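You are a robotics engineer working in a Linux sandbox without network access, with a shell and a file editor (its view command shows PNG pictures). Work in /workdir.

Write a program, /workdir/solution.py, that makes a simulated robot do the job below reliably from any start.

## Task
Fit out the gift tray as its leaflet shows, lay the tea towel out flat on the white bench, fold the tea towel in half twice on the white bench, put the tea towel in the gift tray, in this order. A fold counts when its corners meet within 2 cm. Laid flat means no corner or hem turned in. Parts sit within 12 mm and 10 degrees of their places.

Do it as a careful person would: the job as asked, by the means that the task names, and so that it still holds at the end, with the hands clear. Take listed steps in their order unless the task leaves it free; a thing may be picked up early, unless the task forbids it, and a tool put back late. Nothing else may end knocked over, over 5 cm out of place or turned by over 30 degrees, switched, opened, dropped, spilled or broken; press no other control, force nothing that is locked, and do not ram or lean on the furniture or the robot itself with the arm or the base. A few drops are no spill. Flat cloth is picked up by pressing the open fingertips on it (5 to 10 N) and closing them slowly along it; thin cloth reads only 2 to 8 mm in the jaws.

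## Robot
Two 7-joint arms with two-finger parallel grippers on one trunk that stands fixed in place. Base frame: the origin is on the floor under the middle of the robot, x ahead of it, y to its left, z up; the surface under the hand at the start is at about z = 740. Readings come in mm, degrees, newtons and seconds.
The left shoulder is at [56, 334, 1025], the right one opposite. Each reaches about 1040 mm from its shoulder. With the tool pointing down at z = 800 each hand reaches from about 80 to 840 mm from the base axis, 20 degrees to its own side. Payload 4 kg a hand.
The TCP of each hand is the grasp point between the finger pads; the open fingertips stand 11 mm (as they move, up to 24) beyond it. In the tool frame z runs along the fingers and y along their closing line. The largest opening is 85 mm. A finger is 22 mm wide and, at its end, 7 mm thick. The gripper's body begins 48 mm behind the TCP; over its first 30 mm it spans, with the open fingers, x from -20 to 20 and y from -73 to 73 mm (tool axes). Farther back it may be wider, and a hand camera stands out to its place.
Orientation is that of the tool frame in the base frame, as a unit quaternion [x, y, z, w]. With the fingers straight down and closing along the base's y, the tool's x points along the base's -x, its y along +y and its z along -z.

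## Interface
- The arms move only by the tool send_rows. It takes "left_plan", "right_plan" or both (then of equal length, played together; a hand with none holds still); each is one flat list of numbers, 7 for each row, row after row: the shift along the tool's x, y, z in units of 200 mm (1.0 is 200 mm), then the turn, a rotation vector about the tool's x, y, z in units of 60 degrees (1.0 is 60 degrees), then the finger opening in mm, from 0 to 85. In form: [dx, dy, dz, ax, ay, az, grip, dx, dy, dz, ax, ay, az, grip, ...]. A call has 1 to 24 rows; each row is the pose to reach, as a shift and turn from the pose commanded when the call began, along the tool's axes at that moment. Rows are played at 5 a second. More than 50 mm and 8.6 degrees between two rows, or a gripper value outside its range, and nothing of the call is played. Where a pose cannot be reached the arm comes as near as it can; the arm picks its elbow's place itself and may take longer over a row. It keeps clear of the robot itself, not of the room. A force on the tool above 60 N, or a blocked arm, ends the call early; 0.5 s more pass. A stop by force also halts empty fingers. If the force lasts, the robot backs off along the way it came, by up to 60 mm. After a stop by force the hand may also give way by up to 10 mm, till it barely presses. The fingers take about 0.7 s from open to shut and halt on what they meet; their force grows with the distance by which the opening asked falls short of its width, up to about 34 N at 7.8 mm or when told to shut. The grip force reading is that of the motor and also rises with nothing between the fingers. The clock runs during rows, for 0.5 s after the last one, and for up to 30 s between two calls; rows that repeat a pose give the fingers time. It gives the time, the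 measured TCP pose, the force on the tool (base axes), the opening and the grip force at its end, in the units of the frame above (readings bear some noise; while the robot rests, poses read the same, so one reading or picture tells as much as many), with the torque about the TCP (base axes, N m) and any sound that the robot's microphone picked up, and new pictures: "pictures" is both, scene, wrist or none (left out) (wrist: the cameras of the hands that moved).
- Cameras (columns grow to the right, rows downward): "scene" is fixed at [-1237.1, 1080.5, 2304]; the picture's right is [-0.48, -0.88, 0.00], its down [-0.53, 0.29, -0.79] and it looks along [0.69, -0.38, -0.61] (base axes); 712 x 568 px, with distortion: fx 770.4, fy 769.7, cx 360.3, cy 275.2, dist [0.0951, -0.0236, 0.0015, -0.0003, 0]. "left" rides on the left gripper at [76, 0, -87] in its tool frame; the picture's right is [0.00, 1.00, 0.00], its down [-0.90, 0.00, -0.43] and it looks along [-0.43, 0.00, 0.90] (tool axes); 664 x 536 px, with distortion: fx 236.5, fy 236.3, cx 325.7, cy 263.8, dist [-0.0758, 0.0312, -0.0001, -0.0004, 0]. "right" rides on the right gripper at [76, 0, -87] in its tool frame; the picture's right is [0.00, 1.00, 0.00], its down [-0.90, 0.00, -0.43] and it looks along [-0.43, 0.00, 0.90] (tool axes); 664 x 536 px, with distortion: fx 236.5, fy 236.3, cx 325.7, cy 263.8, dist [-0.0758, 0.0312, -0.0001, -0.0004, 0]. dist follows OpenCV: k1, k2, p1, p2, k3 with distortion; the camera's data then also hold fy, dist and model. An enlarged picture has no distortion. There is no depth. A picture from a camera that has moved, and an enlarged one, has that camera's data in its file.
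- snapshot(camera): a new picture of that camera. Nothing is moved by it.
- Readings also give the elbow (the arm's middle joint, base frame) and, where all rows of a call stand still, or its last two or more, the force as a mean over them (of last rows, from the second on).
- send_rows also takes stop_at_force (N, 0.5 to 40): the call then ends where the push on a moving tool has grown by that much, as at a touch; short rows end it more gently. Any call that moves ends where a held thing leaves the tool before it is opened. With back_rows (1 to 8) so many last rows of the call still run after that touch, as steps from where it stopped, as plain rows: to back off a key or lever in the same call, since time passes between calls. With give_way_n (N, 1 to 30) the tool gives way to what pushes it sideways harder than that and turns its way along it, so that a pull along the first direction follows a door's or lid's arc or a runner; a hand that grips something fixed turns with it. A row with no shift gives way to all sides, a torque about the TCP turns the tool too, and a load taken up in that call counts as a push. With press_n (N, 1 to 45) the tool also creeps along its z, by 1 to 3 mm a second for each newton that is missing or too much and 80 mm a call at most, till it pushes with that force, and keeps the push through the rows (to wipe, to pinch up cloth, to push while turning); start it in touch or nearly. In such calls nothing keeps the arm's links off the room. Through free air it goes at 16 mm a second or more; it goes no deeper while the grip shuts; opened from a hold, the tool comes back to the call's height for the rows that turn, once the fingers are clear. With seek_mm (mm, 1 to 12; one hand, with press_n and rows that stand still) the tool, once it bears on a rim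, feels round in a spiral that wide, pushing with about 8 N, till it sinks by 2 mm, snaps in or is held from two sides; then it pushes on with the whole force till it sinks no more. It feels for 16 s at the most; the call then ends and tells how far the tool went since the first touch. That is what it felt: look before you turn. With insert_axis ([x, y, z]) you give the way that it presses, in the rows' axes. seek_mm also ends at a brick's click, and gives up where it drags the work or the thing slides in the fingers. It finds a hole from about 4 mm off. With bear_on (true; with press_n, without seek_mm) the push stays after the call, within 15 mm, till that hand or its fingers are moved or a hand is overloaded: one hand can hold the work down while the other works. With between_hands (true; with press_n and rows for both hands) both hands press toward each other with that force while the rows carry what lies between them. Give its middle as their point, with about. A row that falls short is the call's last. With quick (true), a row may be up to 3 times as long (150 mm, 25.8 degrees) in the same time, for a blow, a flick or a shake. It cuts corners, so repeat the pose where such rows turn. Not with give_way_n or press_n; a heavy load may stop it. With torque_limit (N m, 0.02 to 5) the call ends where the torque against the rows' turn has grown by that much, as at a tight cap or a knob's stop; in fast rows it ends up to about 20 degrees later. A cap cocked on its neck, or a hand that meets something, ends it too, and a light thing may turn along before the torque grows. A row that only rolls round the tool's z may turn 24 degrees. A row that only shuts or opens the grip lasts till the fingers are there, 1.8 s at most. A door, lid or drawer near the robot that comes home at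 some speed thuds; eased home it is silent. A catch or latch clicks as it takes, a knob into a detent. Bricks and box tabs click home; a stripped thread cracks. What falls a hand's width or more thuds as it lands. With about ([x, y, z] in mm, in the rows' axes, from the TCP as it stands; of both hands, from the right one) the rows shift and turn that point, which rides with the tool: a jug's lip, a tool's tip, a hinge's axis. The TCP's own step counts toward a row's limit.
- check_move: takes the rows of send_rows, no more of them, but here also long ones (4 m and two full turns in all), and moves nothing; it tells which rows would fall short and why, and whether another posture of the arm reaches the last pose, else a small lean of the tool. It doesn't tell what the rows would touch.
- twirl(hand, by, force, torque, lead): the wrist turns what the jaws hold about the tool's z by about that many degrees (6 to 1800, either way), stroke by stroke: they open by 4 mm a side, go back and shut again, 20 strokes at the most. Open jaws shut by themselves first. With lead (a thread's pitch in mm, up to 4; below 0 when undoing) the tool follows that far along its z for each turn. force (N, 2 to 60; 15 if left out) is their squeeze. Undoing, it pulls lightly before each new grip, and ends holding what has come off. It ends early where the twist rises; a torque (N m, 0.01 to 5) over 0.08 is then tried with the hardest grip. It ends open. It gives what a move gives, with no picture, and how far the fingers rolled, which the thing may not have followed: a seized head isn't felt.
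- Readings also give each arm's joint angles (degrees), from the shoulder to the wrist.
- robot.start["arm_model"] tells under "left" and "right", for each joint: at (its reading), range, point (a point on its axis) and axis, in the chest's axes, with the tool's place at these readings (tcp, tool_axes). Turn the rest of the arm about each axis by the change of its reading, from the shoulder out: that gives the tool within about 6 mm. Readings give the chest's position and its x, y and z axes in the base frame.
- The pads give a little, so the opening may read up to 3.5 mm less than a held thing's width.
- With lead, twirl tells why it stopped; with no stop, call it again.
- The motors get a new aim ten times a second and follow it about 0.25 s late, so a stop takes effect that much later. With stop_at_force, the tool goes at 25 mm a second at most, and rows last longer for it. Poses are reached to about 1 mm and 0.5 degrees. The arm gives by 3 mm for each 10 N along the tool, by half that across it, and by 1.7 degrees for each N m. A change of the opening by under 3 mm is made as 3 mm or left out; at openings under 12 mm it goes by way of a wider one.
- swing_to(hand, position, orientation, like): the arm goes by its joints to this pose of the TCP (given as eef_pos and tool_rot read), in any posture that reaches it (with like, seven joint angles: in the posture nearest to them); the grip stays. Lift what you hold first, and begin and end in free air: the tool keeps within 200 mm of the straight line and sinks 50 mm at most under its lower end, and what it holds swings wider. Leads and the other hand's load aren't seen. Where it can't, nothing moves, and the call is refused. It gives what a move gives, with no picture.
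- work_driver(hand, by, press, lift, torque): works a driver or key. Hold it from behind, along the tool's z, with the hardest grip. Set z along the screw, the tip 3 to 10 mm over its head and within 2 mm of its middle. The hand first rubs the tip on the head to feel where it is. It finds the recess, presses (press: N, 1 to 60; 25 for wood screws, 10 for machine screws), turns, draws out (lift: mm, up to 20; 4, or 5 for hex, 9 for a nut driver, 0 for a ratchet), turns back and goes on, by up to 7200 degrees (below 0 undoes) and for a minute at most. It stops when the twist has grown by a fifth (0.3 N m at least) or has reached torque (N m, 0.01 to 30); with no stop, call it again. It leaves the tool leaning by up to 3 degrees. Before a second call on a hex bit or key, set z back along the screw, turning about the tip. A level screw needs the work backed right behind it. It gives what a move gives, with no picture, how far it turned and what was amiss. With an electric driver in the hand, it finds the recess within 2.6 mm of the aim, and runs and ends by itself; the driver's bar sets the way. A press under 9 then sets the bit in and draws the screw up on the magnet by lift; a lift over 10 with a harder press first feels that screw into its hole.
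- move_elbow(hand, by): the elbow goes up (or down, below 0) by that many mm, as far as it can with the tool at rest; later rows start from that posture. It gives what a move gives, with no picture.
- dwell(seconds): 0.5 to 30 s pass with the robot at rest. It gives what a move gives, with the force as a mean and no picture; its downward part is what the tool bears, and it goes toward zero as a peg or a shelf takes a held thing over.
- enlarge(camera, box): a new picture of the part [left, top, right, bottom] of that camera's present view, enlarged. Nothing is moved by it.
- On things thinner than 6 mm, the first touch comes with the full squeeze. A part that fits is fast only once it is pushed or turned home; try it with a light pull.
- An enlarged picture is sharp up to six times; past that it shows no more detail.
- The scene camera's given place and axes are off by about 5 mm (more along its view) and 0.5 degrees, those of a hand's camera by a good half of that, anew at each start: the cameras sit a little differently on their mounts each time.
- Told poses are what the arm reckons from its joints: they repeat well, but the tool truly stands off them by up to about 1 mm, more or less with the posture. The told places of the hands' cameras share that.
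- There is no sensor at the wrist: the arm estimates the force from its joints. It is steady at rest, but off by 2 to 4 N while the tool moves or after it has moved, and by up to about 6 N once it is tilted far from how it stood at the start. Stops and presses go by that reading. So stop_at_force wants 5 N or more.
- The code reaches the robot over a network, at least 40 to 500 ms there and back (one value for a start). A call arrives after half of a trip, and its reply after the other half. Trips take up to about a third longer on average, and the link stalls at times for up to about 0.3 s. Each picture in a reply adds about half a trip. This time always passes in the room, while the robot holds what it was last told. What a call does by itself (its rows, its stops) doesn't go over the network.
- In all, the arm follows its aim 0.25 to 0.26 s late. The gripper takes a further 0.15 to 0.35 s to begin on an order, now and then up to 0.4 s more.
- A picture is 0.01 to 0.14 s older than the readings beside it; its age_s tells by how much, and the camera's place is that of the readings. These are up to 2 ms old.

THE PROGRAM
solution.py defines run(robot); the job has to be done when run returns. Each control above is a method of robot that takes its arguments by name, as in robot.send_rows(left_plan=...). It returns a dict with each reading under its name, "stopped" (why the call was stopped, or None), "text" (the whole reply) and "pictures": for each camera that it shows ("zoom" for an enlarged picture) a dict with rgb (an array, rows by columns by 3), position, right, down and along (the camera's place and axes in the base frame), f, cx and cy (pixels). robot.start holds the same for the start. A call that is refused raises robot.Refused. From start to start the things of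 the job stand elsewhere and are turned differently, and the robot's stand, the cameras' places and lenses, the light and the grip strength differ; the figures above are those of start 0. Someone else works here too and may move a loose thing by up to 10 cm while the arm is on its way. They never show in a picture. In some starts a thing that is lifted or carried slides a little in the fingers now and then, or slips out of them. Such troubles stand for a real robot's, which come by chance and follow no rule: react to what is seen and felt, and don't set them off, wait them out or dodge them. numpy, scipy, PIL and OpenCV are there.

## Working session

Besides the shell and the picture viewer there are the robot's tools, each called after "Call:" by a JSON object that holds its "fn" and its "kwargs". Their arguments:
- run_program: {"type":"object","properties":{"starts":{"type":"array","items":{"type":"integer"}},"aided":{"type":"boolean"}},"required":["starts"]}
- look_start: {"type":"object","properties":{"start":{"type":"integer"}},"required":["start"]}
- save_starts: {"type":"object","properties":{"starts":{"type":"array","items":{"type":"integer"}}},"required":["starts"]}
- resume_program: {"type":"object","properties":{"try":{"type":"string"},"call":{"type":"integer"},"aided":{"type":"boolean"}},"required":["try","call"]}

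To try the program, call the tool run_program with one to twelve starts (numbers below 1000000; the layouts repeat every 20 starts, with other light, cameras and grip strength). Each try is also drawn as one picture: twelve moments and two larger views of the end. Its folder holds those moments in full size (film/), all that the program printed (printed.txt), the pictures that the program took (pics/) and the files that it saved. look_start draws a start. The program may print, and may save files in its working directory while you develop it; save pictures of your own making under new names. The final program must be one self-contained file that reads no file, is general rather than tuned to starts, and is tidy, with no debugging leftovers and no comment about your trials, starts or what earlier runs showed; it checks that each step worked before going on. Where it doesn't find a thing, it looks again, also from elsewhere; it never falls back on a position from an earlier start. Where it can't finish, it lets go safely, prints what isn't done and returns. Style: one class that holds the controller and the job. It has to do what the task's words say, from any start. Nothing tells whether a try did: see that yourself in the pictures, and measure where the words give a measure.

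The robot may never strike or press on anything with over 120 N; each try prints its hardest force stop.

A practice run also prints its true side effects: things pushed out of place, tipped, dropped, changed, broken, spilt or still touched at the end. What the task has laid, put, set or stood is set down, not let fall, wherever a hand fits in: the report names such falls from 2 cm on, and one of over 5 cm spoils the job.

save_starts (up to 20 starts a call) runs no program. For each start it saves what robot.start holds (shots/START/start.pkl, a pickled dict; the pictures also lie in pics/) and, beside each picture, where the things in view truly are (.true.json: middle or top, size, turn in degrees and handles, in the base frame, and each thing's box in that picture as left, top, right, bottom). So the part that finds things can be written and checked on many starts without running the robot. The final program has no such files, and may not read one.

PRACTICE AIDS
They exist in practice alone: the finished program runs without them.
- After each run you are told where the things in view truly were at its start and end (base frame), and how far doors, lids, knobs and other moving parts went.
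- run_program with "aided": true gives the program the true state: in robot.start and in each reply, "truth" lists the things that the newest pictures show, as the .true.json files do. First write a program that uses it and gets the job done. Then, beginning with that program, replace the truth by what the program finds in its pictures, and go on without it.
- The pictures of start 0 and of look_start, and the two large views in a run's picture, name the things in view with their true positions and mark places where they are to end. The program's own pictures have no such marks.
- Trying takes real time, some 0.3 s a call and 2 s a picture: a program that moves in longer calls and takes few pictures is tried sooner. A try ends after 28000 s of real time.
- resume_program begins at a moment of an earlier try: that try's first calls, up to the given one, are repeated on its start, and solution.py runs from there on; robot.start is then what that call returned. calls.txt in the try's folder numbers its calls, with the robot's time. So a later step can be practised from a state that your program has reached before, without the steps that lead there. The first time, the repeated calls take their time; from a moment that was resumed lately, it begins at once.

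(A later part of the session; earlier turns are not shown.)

```bash
cd /workdir; for d in runs/060_start*; do echo "== $d"; grep -E 'FLAT|FOLD1|TRIAL|OPENED|FOLD2|REGRIP|LIFTED|STOWED|DONE|EXIT|!!|Traceback|Error' $d/log.txt | cut -c1-170; done
```

```text
== runs/060_start142
FLAT t433 foot [ -2.  381.8] 0.99
FOLD1 t497 true [-2,6] [-6,5]
#225 TRIAL 9 tip [169,317] drawn [14,22] laps [1,4] true [272,276] [-2,7] [-6,6] w 3.5>3.5 r 3.5
      OPENED worst 13 stack [[0,11],[0,13],[1,1]] z [1,1,2,7] top 20
FOLD2 #235 t541 back 18 worst 13 stack [[0,11],[0,13],[1,1]] z [1,1,2,7] top 18
      REGRIP w 5.2 2.8
      LIFTED w 2.5 2.5 worst 49 stack [[1,6],[5,6],[19,19]] z [81,81,83,123] top 250
STOWED #247 t565 worst 39 stack [[-4,9],[0,10],[14,-27]] z [5,5,6,9] top 28 excess [9,7] lack [-17,31]
#247 t565 !! the folded tea towel's corners don't meet
FLAT t818 foot [ -2.  381.8] 0.99
FOLD1 t885 true [-2,6] [-8,10]
#378 TRIAL 13 tip [172,311] drawn [16,24] laps [6,6] true [269,276] [-2,4] [-9,9] w 3.2>2.8 r 3.5
      OPENED worst 17 stack [[2,16],[3,16],[-1,0]] z [1,1,3,9] top 21
FOLD2 #388 t928 back 0 worst 17 stack [[2,16],[3,16],[-1,0]] z [1,1,3,9] top 21
      REGRIP w 3.5 3.5
      LIFTED w 3.5 3.5 worst 37 stack [[5,0],[5,2],[0,35]] z [98,93,94,112] top 251
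STOWED #399 t952 worst 16 stack [[-1,13],[-1,14],[-6,2]] z [6,5,6,16] top 24 excess [2,5] lack [-1,11]
DONE t952
#399 t952 !! once more
#762 t1859 !! the hanging tea towel's lowest corner wasn't gripped
== runs/060_start148
FLAT t538 foot [ -5.  363.5] 1.0
FOLD1 t576 true [-4,7] [-4,6]
#289 TRIAL 13 tip [169,316] drawn [14,20] laps [0,4] true [278,278] [-4,7] [-4,6] w 8.0>4.4 r 4.1
      OPENED worst 11 stack [[1,11],[0,12],[0,5]] z [1,1,1,9] top 21
FOLD2 #299 t615 back 18 worst 11 stack [[1,11],[0,12],[0,5]] z [1,1,1,9] top 17
      REGRIP w 3.6 4.1
      LIFTED w 3.6 3.6 worst 22 stack [[0,2],[1,12],[1,22]] z [88,83,84,94] top 246
STOWED #311 t636 worst 17 stack [[-1,12],[0,13],[-6,14]] z [5,5,6,14] top 22 excess [1,3] lack [-1,3]
DONE t636
#311 t636 !! once more
#348 t696 !! the hanging tea towel's lowest corner wasn't seen
#482 t949 !! opposite corners of the tea towel weren't found
FLAT t1339 foot [ -5.  361.5] 0.99
FOLD1 t1377 true [2,9] [16,-10]
#685 TRIAL 11 tip [171,316] drawn [50,10] laps [-8,-4] true [276,260] [0,9] [15,-11] w 6.0>4.1 r 4.1
      OPENED worst 28 stack [[20,17],[4,21],[19,19]] z [1,2,1,11] top 20
FOLD2 #695 t1417 back 12 worst 28 stack [[20,16],[4,21],[19,19]] z [1,2,1,11] top 16
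EXIT back 12
== runs/060_start149
FLAT t469 foot [ 14.  345.4] 1.0
FOLD1 t533 true [-3,6] [-3,14]
#244 TRIAL 11 tip [165,313] drawn [14,50] laps [0,-8] true [272,275] [-2,6] [-5,11] w 3.9>3.9 r 3.1
      OPENED worst 16 stack [[1,8],[0,11],[-4,3]] z [1,2,3,17] top 19
FOLD2 #254 t576 back 18 worst 17 stack [[1,8],[0,11],[-5,3]] z [1,2,3,18] top 18
      REGRIP w 3.9 2.3
      LIFTED w 3.9 2.1 worst 44 stack [[1,9],[2,20],[-6,44]] z [92,89,87,99] top 247
STOWED #266 t600 worst 19 stack [[0,9],[2,11],[-5,9]] z [5,6,8,21] top 21 excess [1,2] lack [0,2]
DONE t600
#266 t600 !! once more
FLAT t1146 foot [ 14.  347.4] 0.98
FOLD1 t1209 true [8,-3] [3,-2]
#520 TRIAL 9 tip [166,312] drawn [16,12] laps [3,-8] true [276,279] [6,-2] [3,-1] w 3.6>3.6 r 3.6
      OPENED worst 13 stack [[0,12],[-3,12],[4,3]] z [1,6,8,11] top 21
FOLD2 #530 t1253 back 0 worst 13 stack [[0,12],[-3,12],[4,3]] z [1,6,8,11] top 21
      REGRIP w 3.1 3.9
      LIFTED w 2.9 3.9 worst 33 stack [[-2,21],[-8,30],[1,33]] z [91,83,87,96] top 249
STOWED #541 t1276 worst 18 stack [[-5,17],[-10,19],[-3,10]] z [5,9,12,14] top 25 excess [2,6] lack [-3,10]
DONE t1276
#541 t1276 !! once more
FLAT t1647 foot [ 13.  347.3] 0.97
FOLD1 t1712 true [3,-6] [3,5]
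#720 TRIAL 13 tip [173,309] drawn [16,18] laps [4,-2] true [269,274] [8,-7] [3,5] w 2.3>2.3 r 3.6
      OPENED worst 133 stack [[-87,-31],[-106,78],[2,0]] z [3,1,4,5] top 33
FOLD2 #730 t1755 back 12 worst 133 stack [[-87,-31],[-106,78],[2,0]] z [3,1,4,5] top 33
#730 t1755 !! the twice folded tea towel's layers have come apart
== runs/060_start151
FLAT t448 foot [ -5.  429.5] 0.99
FOLD1 t487 true [-4,4] [-7,5]
#226 TRIAL 9 tip [170,313] drawn [14,30] laps [2,-8] true [264,273] [-3,3] [-12,3] w 6.9>6.4 r 3.2
      OPENED worst 26 stack [[1,6],[-2,8],[6,-17]] z [1,1,2,5] top 29
FOLD2 #236 t526 back 12 worst 25 stack [[1,6],[-2,8],[6,-16]] z [1,1,2,5] top 22
      REGRIP w 3.7 2.8
      LIFTED w 3.7 2.8 worst 42 stack [[4,1],[4,8],[11,20]] z [85,88,90,121] top 251
STOWED #248 t548 worst 23 stack [[4,0],[3,1],[8,-22]] z [5,7,8,10] top 27 excess [3,3] lack [-14,14]
#248 t548 !! the folded tea towel's corners don't meet
FLAT t902 foot [ -5.  429.5] 0.98
FOLD1 t942 true [27,-36] [31,10]
#415 t942 !! the doubled tea towel's corners don't meet
FLAT t1366 foot [ -5.  429.5] 0.99
FOLD1 t1405 true [-2,4] [-2,6]
#613 TRIAL 13 tip [176,312] drawn [14,12] laps [0,1] true [277,278] [-1,3] [-2,6] w 3.9>3.9 r 4.8
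      OPENED worst 9 stack [[1,6],[1,9],[-4,2]] z [1,6,8,9] top 23
FOLD2 #623 t1447 back 0 worst 9 stack [[1,6],[1,9],[-4,2]] z [1,6,8,9] top 23
      REGRIP w 4.4 3.7
      LIFTED w 4.4 3.7 worst 23 stack [[1,11],[3,14],[-2,20]] z [95,97,96,108] top 251
STOWED #634 t1468 worst 12 stack [[3,3],[2,7],[-7,5]] z [5,11,13,14] top 18 excess [2,1] lack [-1,4]
DONE t1468
#634 t1468 !! once more
FLAT t1815 foot [ -5.  429.5] 0.99
FOLD1 t1854 true [4,-2] [-4,9]
#807 TRIAL 9 tip [178,315] drawn [50,50] laps [-8,-8] true [277,282] [3,-2] [-2,9] w 4.4>3.9 r 3.7
      OPENED worst 16 stack [[4,8],[4,12],[0,6]] z [1,2,4,16] top 24
FOLD2 #815 t1890 back 18 worst 15 stack [[4,8],[4,12],[0,5]] z [1,2,5,16] top 16
== runs/060_start152
FLAT t411 foot [ 15.  357.5] 0.98
FOLD1 t452 true [-1,3] [-3,5]
#227 TRIAL 11 tip [170,313] drawn [12,18] laps [2,1] true [276,278] [0,2] [-2,5] w 4.5>4.5 r 4.0
      OPENED worst 10 stack [[2,7],[-4,10],[-2,1]] z [1,2,2,7] top 22
FOLD2 #237 t491 back 18 worst 9 stack [[2,7],[-4,9],[-2,1]] z [1,2,2,7] top 13
      REGRIP w 4.5 3.5
      LIFTED w 4.5 3.5 worst 15 stack [[2,2],[0,3],[3,8]] z [86,85,85,99] top 245
STOWED #249 t511 worst 9 stack [[-1,9],[-3,9],[-5,6]] z [6,5,7,10] top 20 excess [1,2] lack [1,4]
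DONE t511
#249 t511 !! once more
#426 t934 !! the tea towel was lost on the way
FLAT t1225 foot [ 15.  357.5] 0.98
FOLD1 t1266 true [-1,11] [-1,7]
#578 TRIAL 9 tip [172,317] drawn [50,50] laps [-8,-8] true [276,274] [-3,13] [-1,7] w 4.8>4.5 r 4.0
      OPENED worst 9 stack [[5,2],[0,8],[1,1]] z [1,1,2,8] top 21
FOLD2 #588 t1302 back 0 worst 9 stack [[5,2],[0,8],[1,1]] z [1,1,2,8] top 21
      REGRIP w 5.2 4.0
      LIFTED w 4.8 4.0 worst 38 stack [[1,13],[-2,21],[1,36]] z [95,94,92,108] top 250
STOWED #599 t1322 worst 8 stack [[1,5],[-2,9],[-2,3]] z [5,6,8,13] top 20 excess [1,0] lack [0,5]
DONE t1322
#599 t1322 !! once more
FLAT t1523 foot [ 15.  357.5] 0.98
FOLD1 t1561 true [4,10] [2,9]
#714 TRIAL 13 tip [163,314] drawn [12,14] laps [1,1] true [276,279] [5,10] [2,8] w 3.2>3.2 r 4.5
      OPENED worst 137 stack [[-67,-11],[-109,66],[9,-3]] z [3,1,12,1] top 36
FOLD2 #724 t1601 back 12 worst 136 stack [[-67,-11],[-108,66],[9,-3]] z [3,1,13,1] top 36
#724 t1601 !! the twice folded tea towel's layers have come apart
FLAT t1802 foot [ 15.  357.5] 1.0
FOLD1 t1841 true [16,9] [15,31]
#835 t1841 !! the doubled tea towel's corners don't meet
== runs/060_start153
FLAT t559 foot [-13.  442.7] 0.99
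FOLD1 t600 true [10,10] [4,8]
#254 TRIAL 9 tip [170,319] drawn [22,10] laps [3,1] true [272,276] [9,10] [5,9] w 4.7>4.7 r 3.1
      OPENED worst 31 stack [[20,24],[19,27],[18,21]] z [1,1,2,14] top 26
FOLD2 #264 t644 back 0 worst 31 stack [[20,24],[19,27],[18,21]] z [1,1,2,14] top 26
      REGRIP w 4.4 4.4
      LIFTED w 4.4 3.6 worst 43 stack [[24,26],[16,36],[18,40]] z [108,92,94,106] top 251
STOWED #275 t669 worst 12 stack [[8,4],[5,4],[5,0]] z [5,6,9,16] top 27 excess [1,-1] lack [-1,5]
DONE t669
#275 t669 !! once more
FLAT t997 foot [-13.  442.7] 0.96
FOLD1 t1040 true [3,5] [19,-11]
#429 TRIAL 9 tip [171,319] drawn [16,10] laps [5,-8] true [278,263] [2,7] [17,-13] w 3.6>3.6 r 3.1
      OPENED worst 21 stack [[10,5],[-11,3],[6,4]] z [1,7,4,15] top 23
FOLD2 #439 t1083 back 0 worst 21 stack [[10,5],[-11,3],[6,4]] z [1,7,4,15] top 23
      REGRIP w 3.9 3.1
      LIFTED w 3.9 3.1 worst 29 stack [[10,7],[-7,5],[12,24]] z [93,92,103,105] top 250
STOWED #450 t1106 worst 18 stack [[4,8],[-13,4],[-2,11]] z [5,11,8,20] top 22 excess [2,0] lack [-2,1]
DONE t1106
#450 t1106 !! once more
#515 t1221 !! the hanging tea towel's lowest corner wasn't seen
FLAT t1958 foot [-13.  442.7] 1.0
FOLD1 t1996 true [-6,12] [-25,20]
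#823 TRIAL 9 tip [173,316] drawn [12,32] laps [1,5] true [244,265] [-2,10] [-23,23] w 6.8>3.9 r 2.9
      OPENED worst 32 stack [[7,10],[3,13],[-15,-13]] z [1,1,1,6] top 30
FOLD2 #833 t2041 back 0 worst 32 stack [[7,10],[3,13],[-15,-13]] z [1,1,1,6] top 30
EXIT back 0
== runs/060_start154
#415 t906 !! the tea towel was lost on the way
#586 t1314 !! the tea towel wasn't pinched up
== runs/060_start155
Traceback (most recent call last):
== runs/060_start156
FLAT t711 foot [  3.  322.3] 1.0
FOLD1 t770 true [-3,2] [-7,4]
#345 TRIAL 9 tip [160,320] drawn [14,16] laps [-8,-1] true [273,278] [-2,2] [-7,4] w 6.5>3.6 r 3.9
      OPENED worst 10 stack [[0,10],[0,14],[-1,5]] z [2,5,7,9] top 22
FOLD2 #355 t808 back 18 worst 10 stack [[0,10],[0,14],[-1,5]] z [2,5,7,9] top 16
      REGRIP w 3.6 3.1
      LIFTED w 3.1 2.9 worst 25 stack [[-2,12],[0,20],[0,25]] z [88,84,83,94] top 243
STOWED #367 t831 worst 13 stack [[-3,12],[-1,13],[-3,5]] z [6,10,12,13] top 23 excess [0,2] lack [0,6]
DONE t831
#367 t831 !! once more
FLAT t1205 foot [  2.  326.2] 0.98
FOLD1 t1264 true [-4,5] [-6,3]
#555 TRIAL 11 tip [165,318] drawn [14,16] laps [-8,-8] true [274,278] [-2,4] [-6,3] w 8.8>2.9 r 3.9
      OPENED worst 115 stack [[-109,-21],[-103,54],[-2,-3]] z [1,1,1,3] top 36
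FOLD2 #565 t1307 back 0 worst 115 stack [[-109,-21],[-103,54],[-2,-3]] z [1,1,1,3] top 36
#565 t1307 !! the twice folded tea towel's layers have come apart
#657 t1534 !! opposite corners of the tea towel weren't found
== runs/060_start157
FLAT t539 foot [ 25.  360.5] 1.0
FOLD1 t580 true [-4,7] [-4,8]
#255 TRIAL 11 tip [175,318] drawn [14,20] laps [1,-8] true [275,277] [-3,8] [-5,7] w 3.6>3.6 r 2.9
      OPENED worst 15 stack [[-2,3],[-3,14],[-1,0]] z [1,5,2,9] top 30
FOLD2 #265 t627 back 18 worst 15 stack [[-2,3],[-3,14],[-1,0]] z [1,5,2,9] top 25
      REGRIP w 2.9 2.9
      LIFTED w 2.5 2.5 worst 29 stack [[-6,4],[-11,7],[-8,28]] z [87,78,77,91] top 243
STOWED #277 t651 worst 23 stack [[-10,21],[-6,22],[-7,13]] z [5,6,8,12] top 25 excess [3,5] lack [-1,9]
DONE t651
#277 t651 !! once more
FLAT t892 foot [ 25.  360.5] 1.0
FOLD1 t936 true [32,-7] [30,31]
#380 t936 !! the doubled tea towel's corners don't meet
FLAT t1542 foot [ 25.  360.5] 0.99
FOLD1 t1584 true [-5,10] [-4,13]
#655 TRIAL 9 tip [176,317] drawn [50,50] laps [-8,-8] true [275,275] [-3,9] [-3,14] w 3.6>3.6 r 2.5
      OPENED worst 16 stack [[6,15],[3,17],[-7,8]] z [1,1,3,8] top 29
FOLD2 #665 t1625 back 18 worst 16 stack [[6,15],[3,17],[-7,7]] z [1,1,3,8] top 27
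EXIT back 18
== runs/060_start158
FLAT t557 foot [  1.  382.1] 0.99
FOLD1 t597 true [3,10] [-1,-2]
#272 TRIAL 11 tip [173,318] drawn [18,14] laps [2,-3] true [273,278] [3,10] [-2,-1] w 3.2>3.2 r 3.5
      OPENED worst 12 stack [[4,12],[-2,15],[2,7]] z [1,2,4,4] top 23
FOLD2 #282 t635 back 18 worst 12 stack [[4,12],[-2,15],[2,7]] z [1,2,4,4] top 14
      REGRIP w 3.2 3.5
      LIFTED w 3.2 3.5 worst 39 stack [[4,1],[0,24],[-2,38]] z [91,81,86,100] top 248
STOWED #294 t658 worst 18 stack [[-2,18],[-5,19],[0,9]] z [5,5,8,8] top 23 excess [1,4] lack [-3,9]
DONE t658
#294 t658 !! once more
#427 t923 !! opposite corners of the tea towel weren't found
#475 t1018 !! the hanging tea towel's lowest corner wasn't seen
FLAT t1334 foot [  2.  380.2] 0.99
FOLD1 t1375 true [4,-3] [4,6]
#638 TRIAL 13 tip [173,313] drawn [16,16] laps [6,2] true [275,276] [6,-2] [5,6] w 2.9>2.9 r 3.2
      OPENED worst 41 stack [[-7,26],[17,-8],[16,-7]] z [1,1,4,6] top 26
FOLD2 #649 t1419 back 18 worst 41 stack [[-7,26],[17,-8],[16,-7]] z [1,1,4,6] top 21
      REGRIP w 1.6 3.2
      LIFTED w 1.6 3.2 worst 90 stack [[25,29],[47,31],[52,43]] z [60,72,114,120] top 244
STOWED #661 t1442 worst 124 stack [[-38,20],[-35,22],[53,-49]] z [32,54,56,5] top 59 REFUSED
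#661 t1442 !! the tea towel doesn't lie flat in the gift tray
== runs/060_start159
FLAT t507 foot [ -1.  399.9] 1.0
FOLD1 t547 true [-1,8] [-1,9]
#248 TRIAL 11 tip [170,315] drawn [14,16] laps [3,-1] true [277,277] [-2,8] [-2,9] w 3.7>3.7 r 3.7
      OPENED worst 13 stack [[3,12],[0,15],[4,3]] z [1,1,4,7] top 35
FOLD2 #258 t591 back 18 worst 13 stack [[3,12],[0,15],[4,3]] z [1,1,4,7] top 33
      REGRIP w 3.2 2.3
      LIFTED w 3.2 2.3 worst 42 stack [[-13,-1],[15,10],[19,16]] z [79,66,95,114] top 247
STOWED #270 t615 worst 38 stack [[-12,21],[14,-8],[15,-22]] z [5,5,6,10] top 26 excess [12,15] lack [-7,35]
#270 t615 !! the folded tea towel's corners don't meet
#323 t720 !! the hanging tea towel's lowest corner wasn't seen
FLAT t1126 foot [ -1.  399.9] 1.0
FOLD1 t1187 true [6,11] [6,8]
#512 TRIAL 9 tip [171,320] drawn [30,14] laps [2,-8] true [264,266] [5,11] [3,9] w 6.4>3.9 r 3.9
      OPENED worst 33 stack [[18,28],[20,29],[2,24]] z [1,1,6,11] top 39
FOLD2 #522 t1234 back 18 worst 33 stack [[18,28],[20,29],[3,23]] z [1,1,6,11] top 38
      REGRIP w 2.3 0.0
#527 t1242 !! the tea towel was lost on the way
#710 t1694 !! the tea towel was lost on the way
FLAT t1984 foot [ -2.  403.8] 0.98
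```

```bash
cd /workdir; cat runs/060_start155/log.txt | cut -c1-220; cat dev/p/2tray.py
```

```text
      [div [480  91 845] y-91 t0]
      [leaflet [695 398 873] y-100 t0]
      [div [481  91 793] y-90 t0]
      [div [481  91 784] y-90 t0]
      [div [480  91 768] y-90 t1]
      [div [481  91 765] y-90 t1]
      [pink [536 282 841] y89 t2]
      [pink [537 123 841] y88 t2]
      [pink [535 123 819] y89 t1]
      [pink [536 122 778] y88 t2]
      [pink [557 126 778] y89 t2]
      [pink [557 126 765] y91 t0]
      [blue [443 283 837] y-90 t1]
      [blue [442 124 839] y-90 t0]
      [blue [441 123 817] y-90 t0]
      [blue [442 124 776] y-90 t0]
      [blue [465 125 777] y-90 t0]
      [blue [465 125 765] y-90 t0]
      [yellow [410 213 763] y-168 t90]
   #99 stopped: in row 21 (left hand): the held thing left the tool
      [yellow [409 210 763] y-100 t90]
      [yellow [470  -3 767] y68 t90]
   #116 stopped: in row 11 (left hand): the held thing left the tool
      [yellow [481 -48 844] y92 t91]
      [yellow [481 -56 831] y90 t149]
      [yellow [481 -56 774] y89 t149]
   #133 stopped: in row 6 (left hand): the force on the tool changed by as much as was asked
      [yellow [480 -37 765] y88 t180]
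      [yellow [481 -46 841] y89 t180]
      [yellow [482 -58 828] y90 t122]
      [yellow [481 -59 774] y90 t122]
   #150 stopped: in row 6 (left hand): the force on the tool changed by as much as was asked
      [yellow [481 -41 767] y90 t90]
Traceback (most recent call last):
  File "solution.py", line 1712, in run
    try: j.work()
         ~~~~~~^^
  File "solution.py", line 1516, in work
    self.fit_out()
    ~~~~~~~~~~~~^^
  File "solution.py", line 1497, in fit_out
    self.fit_in_box(colour)
    ~~~~~~~~~~~~~~~^^^^^^^^
  File "solution.py", line 926, in fit_in_box
    raise Stuck(f"the {colour} box isn't at its place")
<run_path>.Stuck: the yellow box isn't at its place


    # The tray and its parts

    def in_tray(self, x, y, z):
        return vec(self.tray + x * heading(self.skew) + y * heading(self.skew + 90), z)

    def survey(self):
        """Finds the tray, and with it the errors of the hands' cameras."""
        self.move({hand: [self.shifted(hand, vec(min(0, 430 - self.at[hand][0]), 0, max(0, 1080 - self.at[hand][2])))]
                   for hand in HANDS})
        self.swing('right', *PARKED['right'])
        self.swing('left', *camera_pose((480, 150), 1200, 180))
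        self.search_tray()
        self.park('left')
        self.view(self.tray + (60, 0), 1130, hand='right')
        for hand in ('right', 'left'):
            views = [self.view(self.tray - 35 * heading(yaw), 1075, yaw, VIEW, hand) for yaw in (270, 180, 90)]
            fix, centre, angle, count = calibrate(views, self.tray, self.skew)
            if count > 45:
                self.fix[hand], self.tray, self.skew = fix, centre, angle
            if hand == 'right':
                self.park(hand)

    def search_tray(self):
        for place in ((480, 60), (520, -120), (450, 300)):
            pic, places = self.view(place, 1200), raster((450, place[1] - 50), (300, 450), 4)
            contrast, centre, angle = best_rectangle(beige(tints(pic, places, RIM - 4, 0.6)), places,
                                                     (TRAY + 6, TRAY + 6), range(-40, 45, 5), 24, 2)
            if contrast > 0.5:
                self.tray, self.skew = centre, angle
                return
        raise Stuck("the gift tray wasn't found")

    def rim_seen(self, pic):
        """Measures the tray anew; tells whether it is in the picture."""
        centre, angle, points = fit_rim(pic, self.tray, self.skew, False)
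        seen = np.bincount(points[:, 2].astype(int) % 2, minlength=2).min() > 2
        if seen:
            self.tray, self.skew = centre, angle
        return seen

    def view_tray(self):
        self.park('right')
        for yaw in (180, 150, 210):
            pic = self.view(self.in_tray(30, 40, 0)[:2], 1075, yaw + self.skew, VIEW)
            if self.rim_seen(pic):
                return pic
            self.search_tray()
        raise Stuck("the gift tray's rim can't be measured")

    def overviews(self):
        """Wide pictures of the bench, the parts' side first, each with the places in it that a hand can get at."""
        for dx, dy in ((90, 680), (40, 250), (10, 560), (40, 800), (60, 0)):
            place = self.tray + (dx, dy)
            places = raster((self.tray[0] + 50, place[1]), (270, 390), 3)
            yield self.view(place, 1200), places, self.clear_of_leaflet(places)

    def clear_of_leaflet(self, places):
        x, y = np.moveaxis(places - self.tray, -1, 0)
        return (x < 90) | (y > 640) | (np.maximum(np.abs(x), np.abs(y)) < TRAY / 2 + 10)

    def carry(self, hand, z, x, y):
        """Lifts the hand's load to z and takes it over that place of the tray; tells whether it is still held."""
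        here, goal = self.tip(hand), self.in_tray(x, y, z)
        way = [self.shifted(hand, UP * 25), self.shifted(hand, UP * (z - here[2]))] * int(here[2] < z)
        if here[1] > goal[1] + 300:
            way.append(pose((max(goal[0], 420), here[1] - 100, z), 180 + self.skew))
            way.append(pose((max(goal[0], 420), goal[1] + 200, z), 180 + self.skew))
        return self.go(hand, *way, pose(goal, 180 + self.skew), rest=1) and self.holding(hand)

    def take(self, hand, top, axes, depth, opening, widths):
        """Grips the thing whose top has that middle; tells whether something within those widths is in the fingers."""
        grasp = top + (depth - TIP) * axes[:, 2]
        self.go(hand, (grasp - 45 * axes[:, 2], axes, opening), rest=2)
        if self.go(hand, (grasp, axes), step=15, rest=1, stop_at_force=12):
            self.play({hand: [self.shifted(hand, 0, BOX_GRIP * (widths[0] > BOX_GRIP))] * 3})
            if widths[0] < self.width(hand) < widths[1]:
                return True
        self.let_go(hand, opening)
        return False

    def find_divider(self):
        """The middle of the divider's top, its bearing, and whether it stands."""
        for pic, places, allowed in self.overviews():
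            contrast, centre, angle = max((best_rectangle(purple(tints(pic, places, z, 0.6)) & allowed, places, size, range(-90, 90, 3), 10, 10)
                                           for z, size in ((PART_TOP - 7, (255, 8)), (BENCH + 8, (255, 36)))), key=lambda fit: fit[0])
            z = PART_TOP
            for _ in range(3 * (contrast > 0.45)):
                pic = self.view(centre - 35 * heading(180 + angle), 1075, 180 + angle, VIEW)
                guess, (centre, angle, length, width) = centre, fit_divider(pic, centre, angle, z)
                if abs(length - DIVIDER) < 10 and np.linalg.norm(centre - guess) < 15 and (width < 20 or z < PART_TOP):
                    return vec(centre, z), wrapped(angle, 0, 180), width < 20
                if width > 20:
                    z = np.clip(pic['position'][2] - (pic['position'][2] - z) * DIVIDER / length, BENCH + 3, PART_TOP - 1)
        raise Stuck("the divider wasn't found")

    def raise_divider(self, top, angle):
        """Picks up the fallen divider by its edges and passes it to the right hand; tells whether that holds it."""
        aside = (top[:2] - self.tray) @ heading(self.skew + 90)
        off_wall = aside - np.sign(aside) * TRAY / 2
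        if abs(off_wall) < 42:
            drag = (np.sign(off_wall) * 48 - off_wall) * heading(self.skew + 90)
            self.stroke({'left': (*pose(top, 180 + angle), 0)}, {'left': drag})
            return False
        place = top[:2] - 80 * heading(angle)
        self.go('left', (*pose(vec(place, top[2] + 30), 180 + angle), 54), rest=2)
        self.go('left', pose(vec(place, top[2] + 2), 180 + angle), step=12, stop_at_force=12)
        self.play({'left': [self.shifted('left', 0, opening) for opening in [54] * 6 + [49, 44, BOX_GRIP, BOX_GRIP]]}, press_n=7)
        passed, inset = False, np.clip(top[2] + 2 - self.tip('left')[2], 4, 18)
        if self.holding('left') and self.carry('left', 880, -60, 135):
            self.go('left', pose(self.in_tray(-60, 135, 900), 180 + self.skew, 0, -45), rest=1)
            along, across, normal = self.axes['left'].T
            axes = np.column_stack([along, normal, -across])
            top = self.tip('left') - inset * normal + 105 * along + PART_HEIGHT / 2 * across
            self.go('right', (top + 160 * across, axes))
            passed = self.holding('left') and self.take('right', top, axes, 17, 26, (0.8, 5.5))
        if self.holding('left') and not passed:
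            self.park('right')
            self.set_aside(0)
        self.let_go('left', 56)
        self.park('left')
        return passed

    def is_down(self, x, y):
        """Feels with a light press whether the part at that place of the tray is all the way down."""
        self.go('left', (*pose(self.in_tray(x, y, PART_TOP + 40), 180 + self.skew), 0), rest=2)
        self.go('left', pose(self.in_tray(x, y, PART_TOP + 1), 180 + self.skew), step=12, stop_at_force=12)
        down = self.tip('left')[2] < PART_TOP + 4
        self.go('left', self.shifted('left', 40 * UP))
        return down

    def divider_shows(self, pic):
        slot = self.in_tray(0, SLOT, 0)[:2]
        centre, angle, length, width = fit_divider(pic, slot, self.skew)
        return length > 230 and width < 20 and abs((centre - slot) @ heading(self.skew + 90)) < 6 and abs(angle - self.skew) < 3

    def seat_divider(self, hand, offset):
        """Presses the divider, held that far from its middle, down lightly and jiggles it into its slots."""
        yaw = 180 + self.skew
        middle, k = self.in_tray(offset, SLOT, 800), np.arange(10)
        self.go(hand, pose(middle, yaw), rest=2)
        self.play({hand: [self.shifted(hand, 0)] * 6}, press_n=6)
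        for size in (1, 1.7, 2.4, 3, 3, 4, 5, 6):
            if self.tip(hand)[2] < 775 or self.width(hand) < 1:
                break
            k += 10
            waves = size * np.sin(2 * np.pi * k[:, None] / (10, 6, 14))
            self.play({hand: [(vec(middle[:2] + wave[:2], self.at[hand][2]), downward(yaw + 0.3 * wave[2]), 0) for wave in waves]}, press_n=6)
        self.play({hand: [self.shifted(hand, 0)] * 4}, press_n=10)

    def fit_in_divider(self):
        for offset in (0, 0, 0, 20, -20, 0, 45, -45, 0, 0):
            top, angle, stands = self.find_divider()
            hand, offset = ('left', offset) if stands else ('right', 25)
            if (self.take(hand, top + vec(offset * heading(angle), 0), downward(180 + angle), 17, 13, (0.8, 5.5)) if stands
                    else self.raise_divider(top, angle)):
                if self.carry(hand, 850, offset, SLOT):
                    self.rim_seen(self.picture(hand, WIDE))
                    self.seat_divider(hand, offset)
                self.let_go(hand, 16)
            if self.divider_shows(self.view_tray()) and self.is_down(-100, SLOT) and self.is_down(100, SLOT):
                return
        raise Stuck("the divider isn't in its slots")

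    def measure_box(self, colour, centre, angle):
        """Looks closely at a box from both sides: the middle and axes of its upper face, and whether that is its lid."""
        pics = []
        for aside in (35, -35):
            yaw, places = wrapped(angle, 180, 180), raster(centre, 130, 2)
            pics.append(self.view(centre + aside * heading(yaw + 90), 960, yaw, CLOSE))
            contrast, centre, angle = spot_box(pics[-1], colour, places, PART_TOP, self.clear_of_leaflet(places))
            if contrast < 0.25:
                return None
        *face, contrast = fit_box(pics, colour, centre, angle)
        return face if contrast > 0.3 and face[1][2, 2] > 0.7 else None

    def find_box(self, colour):
        for pic, places, allowed in self.overviews():
            contrast, centre, angle = spot_box(pic, colour, places, PART_TOP, allowed)
            face = contrast > 0.22 and self.measure_box(colour, centre, angle)
            if face:
                return face
        raise Stuck(f"the {colour} box wasn't found")

    def box_shows(self, pic, colour):
        goal = self.in_tray(BOXES[colour][1], BOX_ROW, 0)[:2]
        contrast, centre, _ = spot_box(pic, colour, raster(goal, 90, 2), PART_TOP)
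        return contrast > 0.2 and np.linalg.norm(centre - goal) < 10

    def set_aside(self, roll):
        """Sets the left hand's load down in the tray's wide bay; rolled far enough, a box topples onto another face."""
        self.go('left', pose(self.in_tray(0, -68, 835), 180 + self.skew, 0, roll), rest=1)
        self.go('left', pose(self.in_tray(0, -68, TRAY_FLOOR), 180 + self.skew, 0, roll), step=12, stop_at_force=12)

    def lower_box(self, colour):
        """Lowers the held box where the bay has most room for it and slides it to its place."""
        _, place, entry = BOXES[colour]
        yaw = 180 + self.skew
        for dx, dy in ((0, 0), (-4, -1), (4, -1), (0, -3), (-8, 0), (8, 0)):
            self.go('left', pose(self.in_tray(entry[0] + dx, entry[1] + dy, 828), yaw), rest=1)
            if not self.holding('left'):
                return
            if self.go('left', pose(self.in_tray(entry[0] + dx, entry[1] + dy, 788), yaw), step=12, stop_at_force=12):
                self.go('left', pose(self.in_tray(entry[0] + dx, BOX_ROW, 788), yaw), pose(self.in_tray(place, BOX_ROW, 788), yaw), step=10)
                return
            self.go('left', self.shifted('left', UP * (830 - self.tip('left')[2])))
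        self.set_aside(0)

    def push_box(self, colour, middle):
        """Pushes a box that stands in the narrow bay along it to its place."""
        length, place, _ = BOXES[colour]
        off = (middle - self.in_tray(place, BOX_ROW, 0))[:2] @ heading(self.skew)
        end, yaw = place + np.sign(off) * (length / 2 + 11), 180 + self.skew
        start = self.in_tray(end + off + 8 * np.sign(off), BOX_ROW, RIM + 4)
        self.go('left', (*pose(start + 40 * UP, yaw), 0), rest=2)
        if self.go('left', pose(start, yaw), step=12, stop_at_force=12):
            self.go('left', pose(self.in_tray(end, BOX_ROW, RIM + 4), yaw), step=8, stop_at_force=12)
        self.let_go('left', 0)

    def fit_in_box(self, colour):
        for _ in range(12):
            middle, face, printed = self.find_box(colour)
            yaw = wrapped(bearing(face[:, 0]), 180, 180)
            lean, roll = np.degrees(np.arcsin(face[:2, 2] @ np.transpose([-heading(yaw), heading(yaw + 90)])))
            axes = min((downward(yaw, share * lean, share * roll * (abs(roll) > 12)) for share in (1, 0.5, 0)),
                       key=lambda axes: strain('left', middle - 55 * axes[:, 2], axes, 700))
            in_bay = np.linalg.norm((middle - self.in_tray(0, BOX_ROW, 0))[:2] / (150, 30)) < 1
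            depth = np.clip(middle[2] - PART_TOP - 1, 6, 13) if in_bay else 13
            if in_bay and printed and middle[2] < PART_TOP + 5:
                self.push_box(colour, middle)
            elif not self.take('left', middle, axes, depth, 62, (46 if printed else 38, 53)):
                continue
            elif not printed:
                if self.carry('left', 855, 0, -68):
                    self.set_aside(-58)
                self.let_go('left', self.width('left') + 8)
                continue
            else:
                if self.carry('left', 850, *BOXES[colour][2]):
                    self.rim_seen(self.picture('left', WIDE))
                    self.lower_box(colour)
                self.let_go('left', 56)
            if self.box_shows(self.view_tray(), colour) and self.is_down(BOXES[colour][1], BOX_ROW):
                return
        raise Stuck(f"the {colour} box isn't at its place")
```

```bash
cd /workdir; grep -v -E '  low |stretch' runs/060_start154/log.txt | cut -c1-165 | awk '/lookl/{f=1} f' | head -150
```

```text
#122 t220 lookl [228,220] a0 []  m6 | 0.3 [[256,339,1],[183,219,1],[413,225,12],[327,377,1]] [140,174,80,230,194,213]
#126   pinch l [234,309] y203 l0 z1 w3.2>2.3
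#139   grab L409 w2.1
#154   grab L458 w2.1
#175   grab L455 w2.3
#190 t367 lookr [235,488] a-0 ['401/27']  m7 | 0.47 [[54,558,31],[266,217,1],[32,45,1],[185,423,3]] [402,407,190,290,514,221]
#194   pinch r [233,238] y211 l0 z-2 w3.2>2.8
      LAY -1
#207 t404 lookl [235,425] a7 ['386/42', '265/163']  m11 | 0.65 [[50,435,1],[98,60,2],[268,58,1],[153,444,1]] [378,402,103,170,435,387]
#211   pinch l [205,377] y193 l0 z-1 w7.1>2.1 r [242,119] y188 l0 z-2 w2.3>2.3
      LAY 1
#224 t446 lookl [294,417] a2 ['393/35', '414/14'] n[75,5] m15 | 0.86 [[29,455,1],[53,35,7],[359,51,1],[272,387,2]] [420,347,252,306,521,414]
#228   pinch l [292,390] y233 l0 z0 w6.4>2.3 r [319,101] y199 l0 z-2 w2.8>2.8
      LAY 1
#241 t488 lookl [302,401] a-10 ['319/109', '402/26'] n[51,-3] m12 | 0.79 [[100,482,1],[33,95,6],[340,42,2],[354,381,1]] [392,339,273,311,501,429]
#245   pinch l [117,446] y181 l2 z-1 w2.3>2.3 r [59,131] y168 l0 z-2 w2.8>2.8
      LAY -1
#258 t530 lookl [304,417] a1 ['399/29', '402/26'] n[28,7] m15 | 0.91 [[28,457,27],[26,43,6],[334,45,2],[271,429,1]] [414,389,245,308,513,457]
#262   pinch l [294,380] y181 l0 z-1 w2.8>2.8 r [313,107] y181 l0 z-2 w2.8>2.8
      LAY 1
#275 t572 lookl [311,410] a-1 ['406/22', '412/16'] n[8,-5] m15 | 0.94 [[33,474,1],[25,56,6],[339,50,5],[333,441,1]] [418,391,301,314,522,493]
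      STROKE smooth l[321,444]+[12,21] r[322,61]+[1,-11]
#282 t588 lookl [310,412] a-2 ['411/17', '412/16'] n[-1,-1] m15 | 0.95 [[37,470,1],[27,59,5],[340,48,5],[345,445,1]] [411,397,309,313,519,500]
      STROKE smooth l[331,446]+[1,18] r[322,59]+[1,-9]
#289 t602 lookl [310,412] a-2 ['411/17', '409/19'] n[1,-1] m15 | 0.94 [[38,470,1],[28,59,5],[341,48,6],[347,445,1]] [411,397,310,313,519,500]
      STROKE smooth l[60,457]+[-1,12] r[47,72]+[-1,-18]
#296 t618 lookl [310,412] a-1 ['408/20', '414/14'] n[-1,1] m15 | 0.94 [[31,454,1],[28,50,7],[342,49,5],[343,445,1]] [404,396,312,314,510,505]
      STROKE smooth l[57,451]+[-7,13] r[47,61]+[-1,-12]
#303 t634 lookl [309,412] a-0 ['406/22', '414/14'] n[-1,-1] m15 | 0.96 [[22,454,1],[26,51,6],[339,53,5],[335,445,1]] [403,392,313,313,511,500]
#307   pinch l [317,395] y177 l0 z-1 w3.2>3.2 r [316,118] y182 l0 z-2 w3.2>3.7
      LAY 1
#320 t677 lookl [310,411] a0 ['400/28', '414/14'] n[-2,-2] m15 | 0.93 [[22,456,1],[26,46,5],[341,46,5],[334,419,2]] [410,373,314,315,519,483]
      STROKE smooth l[319,433]+[6,27] r[323,57]+[1,-11]
#327 t692 lookl [312,411] a-0 ['402/26', '412/16'] n[-3,1] m15 | 0.92 [[29,455,1],[29,50,5],[342,43,4],[339,415,2]] [405,372,312,313,517,478]
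#331   pinch l [327,381] y179 l0 z-1 w3.2>3.2 r [324,106] y180 l0 z-1 w2.8>2.8
      LAY 1
#344 t735 lookl [312,408] a0 ['385/43', '412/16'] n[-7,16] m15 | 0.93 [[23,457,1],[25,48,7],[332,66,1],[338,419,1]] [409,353,317,307,498,485]
      STROKE smooth l[320,437]+[1,27] r[310,75]+[16,-27]
#351 t751 lookl [307,414] a1 ['393/35', '411/17'] n[-7,6] m15 | 0.91 [[32,460,3],[38,39,4],[349,41,7],[339,404,1]] [421,363,312,311,525,473]
#355   pinch l [46,411] y187 l18 z2 w8.5>2.3 r [57,85] y183 l1 z-1 w6.4>2.8
      LAY -1
#368 t792 lookl [294,439] a-0 ['396/32', '408/20'] n[20,24] m14 | 0.87 [[27,461,1],[43,47,2],[329,35,7],[288,409,1]] [414,376,266,286,522,437]
      STROKE smooth l[301,420]+[36,43] r[310,48]+[19,-1]
#375 t808 lookl [308,421] a-0 ['405/23', '418/10'] n[11,5] m15 | 0.94 [[44,480,1],[42,56,11],[348,45,6],[319,432,1]] [424,388,279,306,530,467]
      STROKE smooth l[332,439]+[9,29] r[329,58]+[7,-1]
#382 t825 lookl [309,417] a0 ['408/20', '414/14'] n[13,-5] m15 | 0.96 [[47,484,1],[46,64,10],[358,59,4],[326,445,1]] [420,387,281,312,526,472]
      STROKE smooth l[335,455]+[9,25] r[339,70]+[1,-6]
#389 t840 lookl [308,423] a0 ['411/17', '417/11'] n[11,-4] m15 | 0.94 [[51,491,1],[51,70,10],[360,66,5],[333,455,1]] [421,389,284,309,525,477]
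      STROKE smooth l[340,453]+[9,20] r[341,78]+[1,-8]
#396 t856 lookl [308,421] a0 ['409/19', '409/19'] n[1,1] m15 | 0.94 [[53,494,1],[56,78,10],[366,74,5],[339,463,1]] [416,389,287,310,523,477]
      STROKE smooth l[73,464]+[-1,15] r[73,90]+[-11,-15]
#403 t871 lookl [310,421] a-1 ['411/17', '417/11'] n[-2,-1] m15 | 0.95 [[54,494,1],[46,77,6],[360,74,4],[338,462,1]] [417,388,285,314,519,483]
      STROKE smooth l[345,459]+[9,16] r[341,84]+[1,-12]
#410 t887 lookl [308,423] a-1 ['409/19', '409/19'] n[-2,1] m15 | 0.95 [[62,494,1],[48,82,3],[361,68,6],[344,457,1]] [412,389,284,313,520,477]
#414   pinch l [352,414] y177 l0 z-1 w8.5>8.1 r [339,126] y181 l0 z-1 w3.2>2.3
      LAY 1
   #415 stopped: in row 7 (left hand): the held thing left the tool
#415 t906 !! the tea towel was lost on the way
#424 t928 lookl [183,164] a28 []  m2 | 0.16 [[82,222,1],[289,197,1],[150,235,24],[210,271,25]] [208,69,139,145,72,110]
#428   pinch l [129,233] y117 l3 z-0 w6.0>3.9
#444   grab L362 w1.6
#462   grab L439 w1.6
#474   grab L478 w2.3
#487 t1084 lookr [234,521] a-2 ['409/19']  m8 | 0.56 [[59,549,65],[247,206,1],[39,22,14],[253,353,1]] [396,394,283,278,529,147]
#491   pinch r [68,46] y315 l0 z-2 w1.6>1.6
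#497   pinch l [212,384] y263 l0 z-1 w2.8>2.8
      LAY -1
#515 t1153 lookl [260,435] a10 ['411/17', '387/41'] n[153,23] m9 | 0.69 [[203,514,21],[270,124,1],[30,54,7],[76,415,3]] [396,363,162,250,491,349]
#519   pinch l [7,96] y185 l21 z4 w8.1>3.7
#535   grab L445 w2.3
#547   grab L461 w2.1
#562   grab L461 w1.6
#577 t1296 lookr [203,525] a-0 ['266/162']  m6 | 0.45 [[59,42,13],[229,375,11],[59,554,60],[242,230,28]] [373,373,262,251,514,146]
   #580 stopped: in row 4 (right hand): the held thing left the tool
#582   pinch r [116,42] y215 l7 z-1 w0.0>0.0
#586   pinch r [115,43] y215 l8 z-1 w0.0>0.0
#586 t1314 !! the tea towel wasn't pinched up
#595 t1340 lookl [157,160] a10 []  m1 | 0.14 [[163,91,1],[276,179,7],[221,247,44],[271,168,1]] [143,102,132,94,171,13]
#599   pinch l [172,121] y76 l0 z4 w11.5>9.9
#618   grab L311 w1.6
#630   grab L473 w2.3
#642 t1440 lookr [208,521] a2 ['272/156']  m6 | 0.47 [[72,23,1],[233,375,11],[69,533,49],[244,223,23]] [387,356,264,230,512,152]
#646   pinch r [219,218] y188 l0 z-1 w2.3>2.3
      LAY -1
#658 t1477 lookl [220,429] a0 ['379/49', '351/77'] n[111,142] m5 | 0.63 [[253,49,15],[245,438,13],[75,443,1],[93,74,21]] [389,369,162,170,432,394]
#662   pinch l [222,66] y191 l0 z-2 w8.1>3.7
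#678   grab L447 w2.8
#693   grab L437 w2.1
#708   grab L460 w2.1
#723 t1620 lookr [212,501] a0 ['371/57']  m6 | 0.44 [[59,564,56],[258,217,1],[66,49,21],[173,365,1]] [403,334,235,255,516,170]
#727   pinch r [222,236] y213 l0 z-1 w2.8>2.8
      LAY -1
#740 t1657 lookl [240,422] a4 ['404/24', '330/98'] n[147,88] m7 | 0.61 [[58,446,13],[79,42,3],[263,51,6],[185,430,1]] [404,386,128,184,445,402]
#744   pinch l [200,388] y188 l0 z-1 w8.7>8.7 r [234,111] y189 l0 z-2 w3.2>3.2
      LAY 1
#757 t1699 lookl [312,426] a-0 ['402/26', '427/3'] n[-3,-4] m15 | 0.97 [[25,475,11],[27,47,6],[342,46,6],[329,423,1]] [428,377,308,315,533,482]
      STROKE smooth l[319,435]+[6,34] r[324,57]+[1,-1]
#764 t1715 lookl [310,428] a1 ['406/22', '426/7'] n[-4,-1] m15 | 0.97 [[28,488,12],[42,64,6],[354,79,8],[329,462,1]] [424,383,302,312,523,490]
      STROKE smooth l[321,456]+[1,25] r[335,85]+[1,-8]
#771 t1732 lookl [309,423] a2 ['416/12', '423/7'] n[-2,1] m15 | 0.96 [[29,491,12],[49,70,6],[361,87,8],[331,476,1]] [421,390,302,312,522,494]
      STROKE smooth l[324,462]+[8,16] r[343,94]+[1,-7]
#778 t1748 lookl [310,421] a2 ['414/14', '387/41'] n[9,1] m15 | 0.96 [[36,495,12],[53,74,6],[365,88,8],[337,480,1]] [421,393,301,312,523,495]
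      STROKE smooth l[63,439]+[-10,38] r[71,88]+[-8,-14]
#785 t1763 lookl [304,407] a0 ['399/29', '406/22'] n[2,2] m15 | 0.88 [[45,526,11],[35,106,5],[347,103,7],[330,477,1]] [420,374,289,312,519,474]
#789   pinch l [326,437] y183 l0 z-1 w3.7>3.2 r [323,163] y183 l0 z-1 w2.8>2.8
      LAY 1
#802 t1807 lookl [310,424] a1 ['402/26', '424/4'] n[-3,-4] m15 | 0.96 [[18,470,8],[29,43,5],[343,48,7],[325,426,2]] [427,378,310,314,532,484]
      STROKE smooth l[314,437]+[8,32] r[326,58]+[1,-1]
#809 t1823 lookl [308,427] a2 ['410/18', '420/8'] n[-2,-1] m15 | 0.95 [[24,485,9],[43,62,5],[355,76,8],[334,468,1]] [423,392,310,312,526,499]
      STROKE smooth l[320,459]+[9,20] r[338,85]+[1,-9]
#816 t1839 lookl [308,421] a2 ['410/18', '419/9'] n[-2,-2] m15 | 0.95 [[32,495,9],[51,71,5],[363,86,8],[341,477,1]] [424,391,309,312,526,498]
#820   pinch l [328,426] y182 l1 z-1 w2.3>2.3 r [340,151] y184 l1 z-2 w2.3>2.3
      LAY 1
#833 t1878 lookl [310,424] a-1 ['403/25', '421/7'] n[0,-1] m15 | 0.96 [[24,475,10],[25,49,6],[339,46,7],[331,428,1]] [426,382,310,314,532,487]
      STROKE smooth l[318,437]+[9,34] r[322,57]+[1,-1]
#840 t1893 lookl [310,425] a-0 ['414/14', '423/5'] n[-7,5] m15 | 0.96 [[30,482,10],[31,56,6],[342,54,7],[341,450,1]] [426,396,312,311,529,501]
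      STROKE smooth l[325,453]+[1,23] r[324,63]+[7,-1]
#847 t1908 lookl [309,426] a0 ['414/14', '420/8'] n[-2,-1] m15 | 0.98 [[32,484,10],[35,60,6],[349,58,7],[343,456,1]] [424,398,312,314,531,501]
#851   pinch l [49,441] y190 l14 z1 w2.3>2.3 r [55,104] y180 l0 z-1 w3.2>3.2
      LAY -1
#864 t1950 lookl [309,430] a1 ['404/24', '406/22'] n[40,-1] m15 | 0.93 [[40,452,2],[30,29,5],[339,32,9],[294,410,2]] [423,380,257,309,515,463]
      STROKE smooth l[300,420]+[36,17] r[325,41]+[1,-18]
#871 t1965 lookl [309,430] a-1 ['409/19', '411/17'] n[5,5] m15 | 0.98 [[38,462,3],[35,42,5],[344,31,7],[323,423,1]] [420,392,287,309,528,477]
      STROKE smooth l[332,430]+[7,22] r[326,45]+[6,-7]
#878 t1979 lookl [310,429] a-1 ['412/16', '411/17'] n[5,3] m15 | 0.97 [[44,466,3],[39,47,5],[349,32,6],[328,424,1]] [419,392,287,310,530,475]
      STROKE smooth l[69,448]+[-8,1] r[57,62]+[-6,-26]
#885 t1994 lookl [310,437] a0 ['409/19', '423/5'] n[1,1] m15 | 0.99 [[35,461,2],[36,31,5],[350,31,6],[323,419,1]] [430,388,291,314,533,482]
#889   pinch l [329,376] y179 l0 z-1 w3.2>3.2 r [330,98] y181 l1 z-2 w2.3>2.3
      LAY 1
#902 t2036 lookl [311,425] a1 ['397/31', '423/5'] n[2,-1] m15 | 0.97 [[25,475,4],[31,46,5],[341,52,10],[327,424,2]] [429,372,306,310,528,480]
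      STROKE smooth l[319,437]+[1,32] r[325,63]+[1,-9]
#909 t2052 lookl [312,426] a1 ['411/17', '418/10'] n[1,1] m15 | 0.97 [[24,475,4],[33,49,5],[343,52,8],[322,441,1]] [426,389,299,310,529,487]
      STROKE smooth l[320,450]+[1,23] r[327,63]+[1,-1]
#916 t2067 lookl [311,426] a1 ['411/17', '418/10'] n[-1,1] m15 | 0.96 [[26,477,3],[35,52,5],[345,56,8],[323,445,1]] [425,389,298,310,528,487]
#920   pinch l [321,401] y180 l0 z-1 w3.2>3.2 r [325,118] y183 l0 z-2 w6.0>3.2
      LAY 1
TIME UP
```

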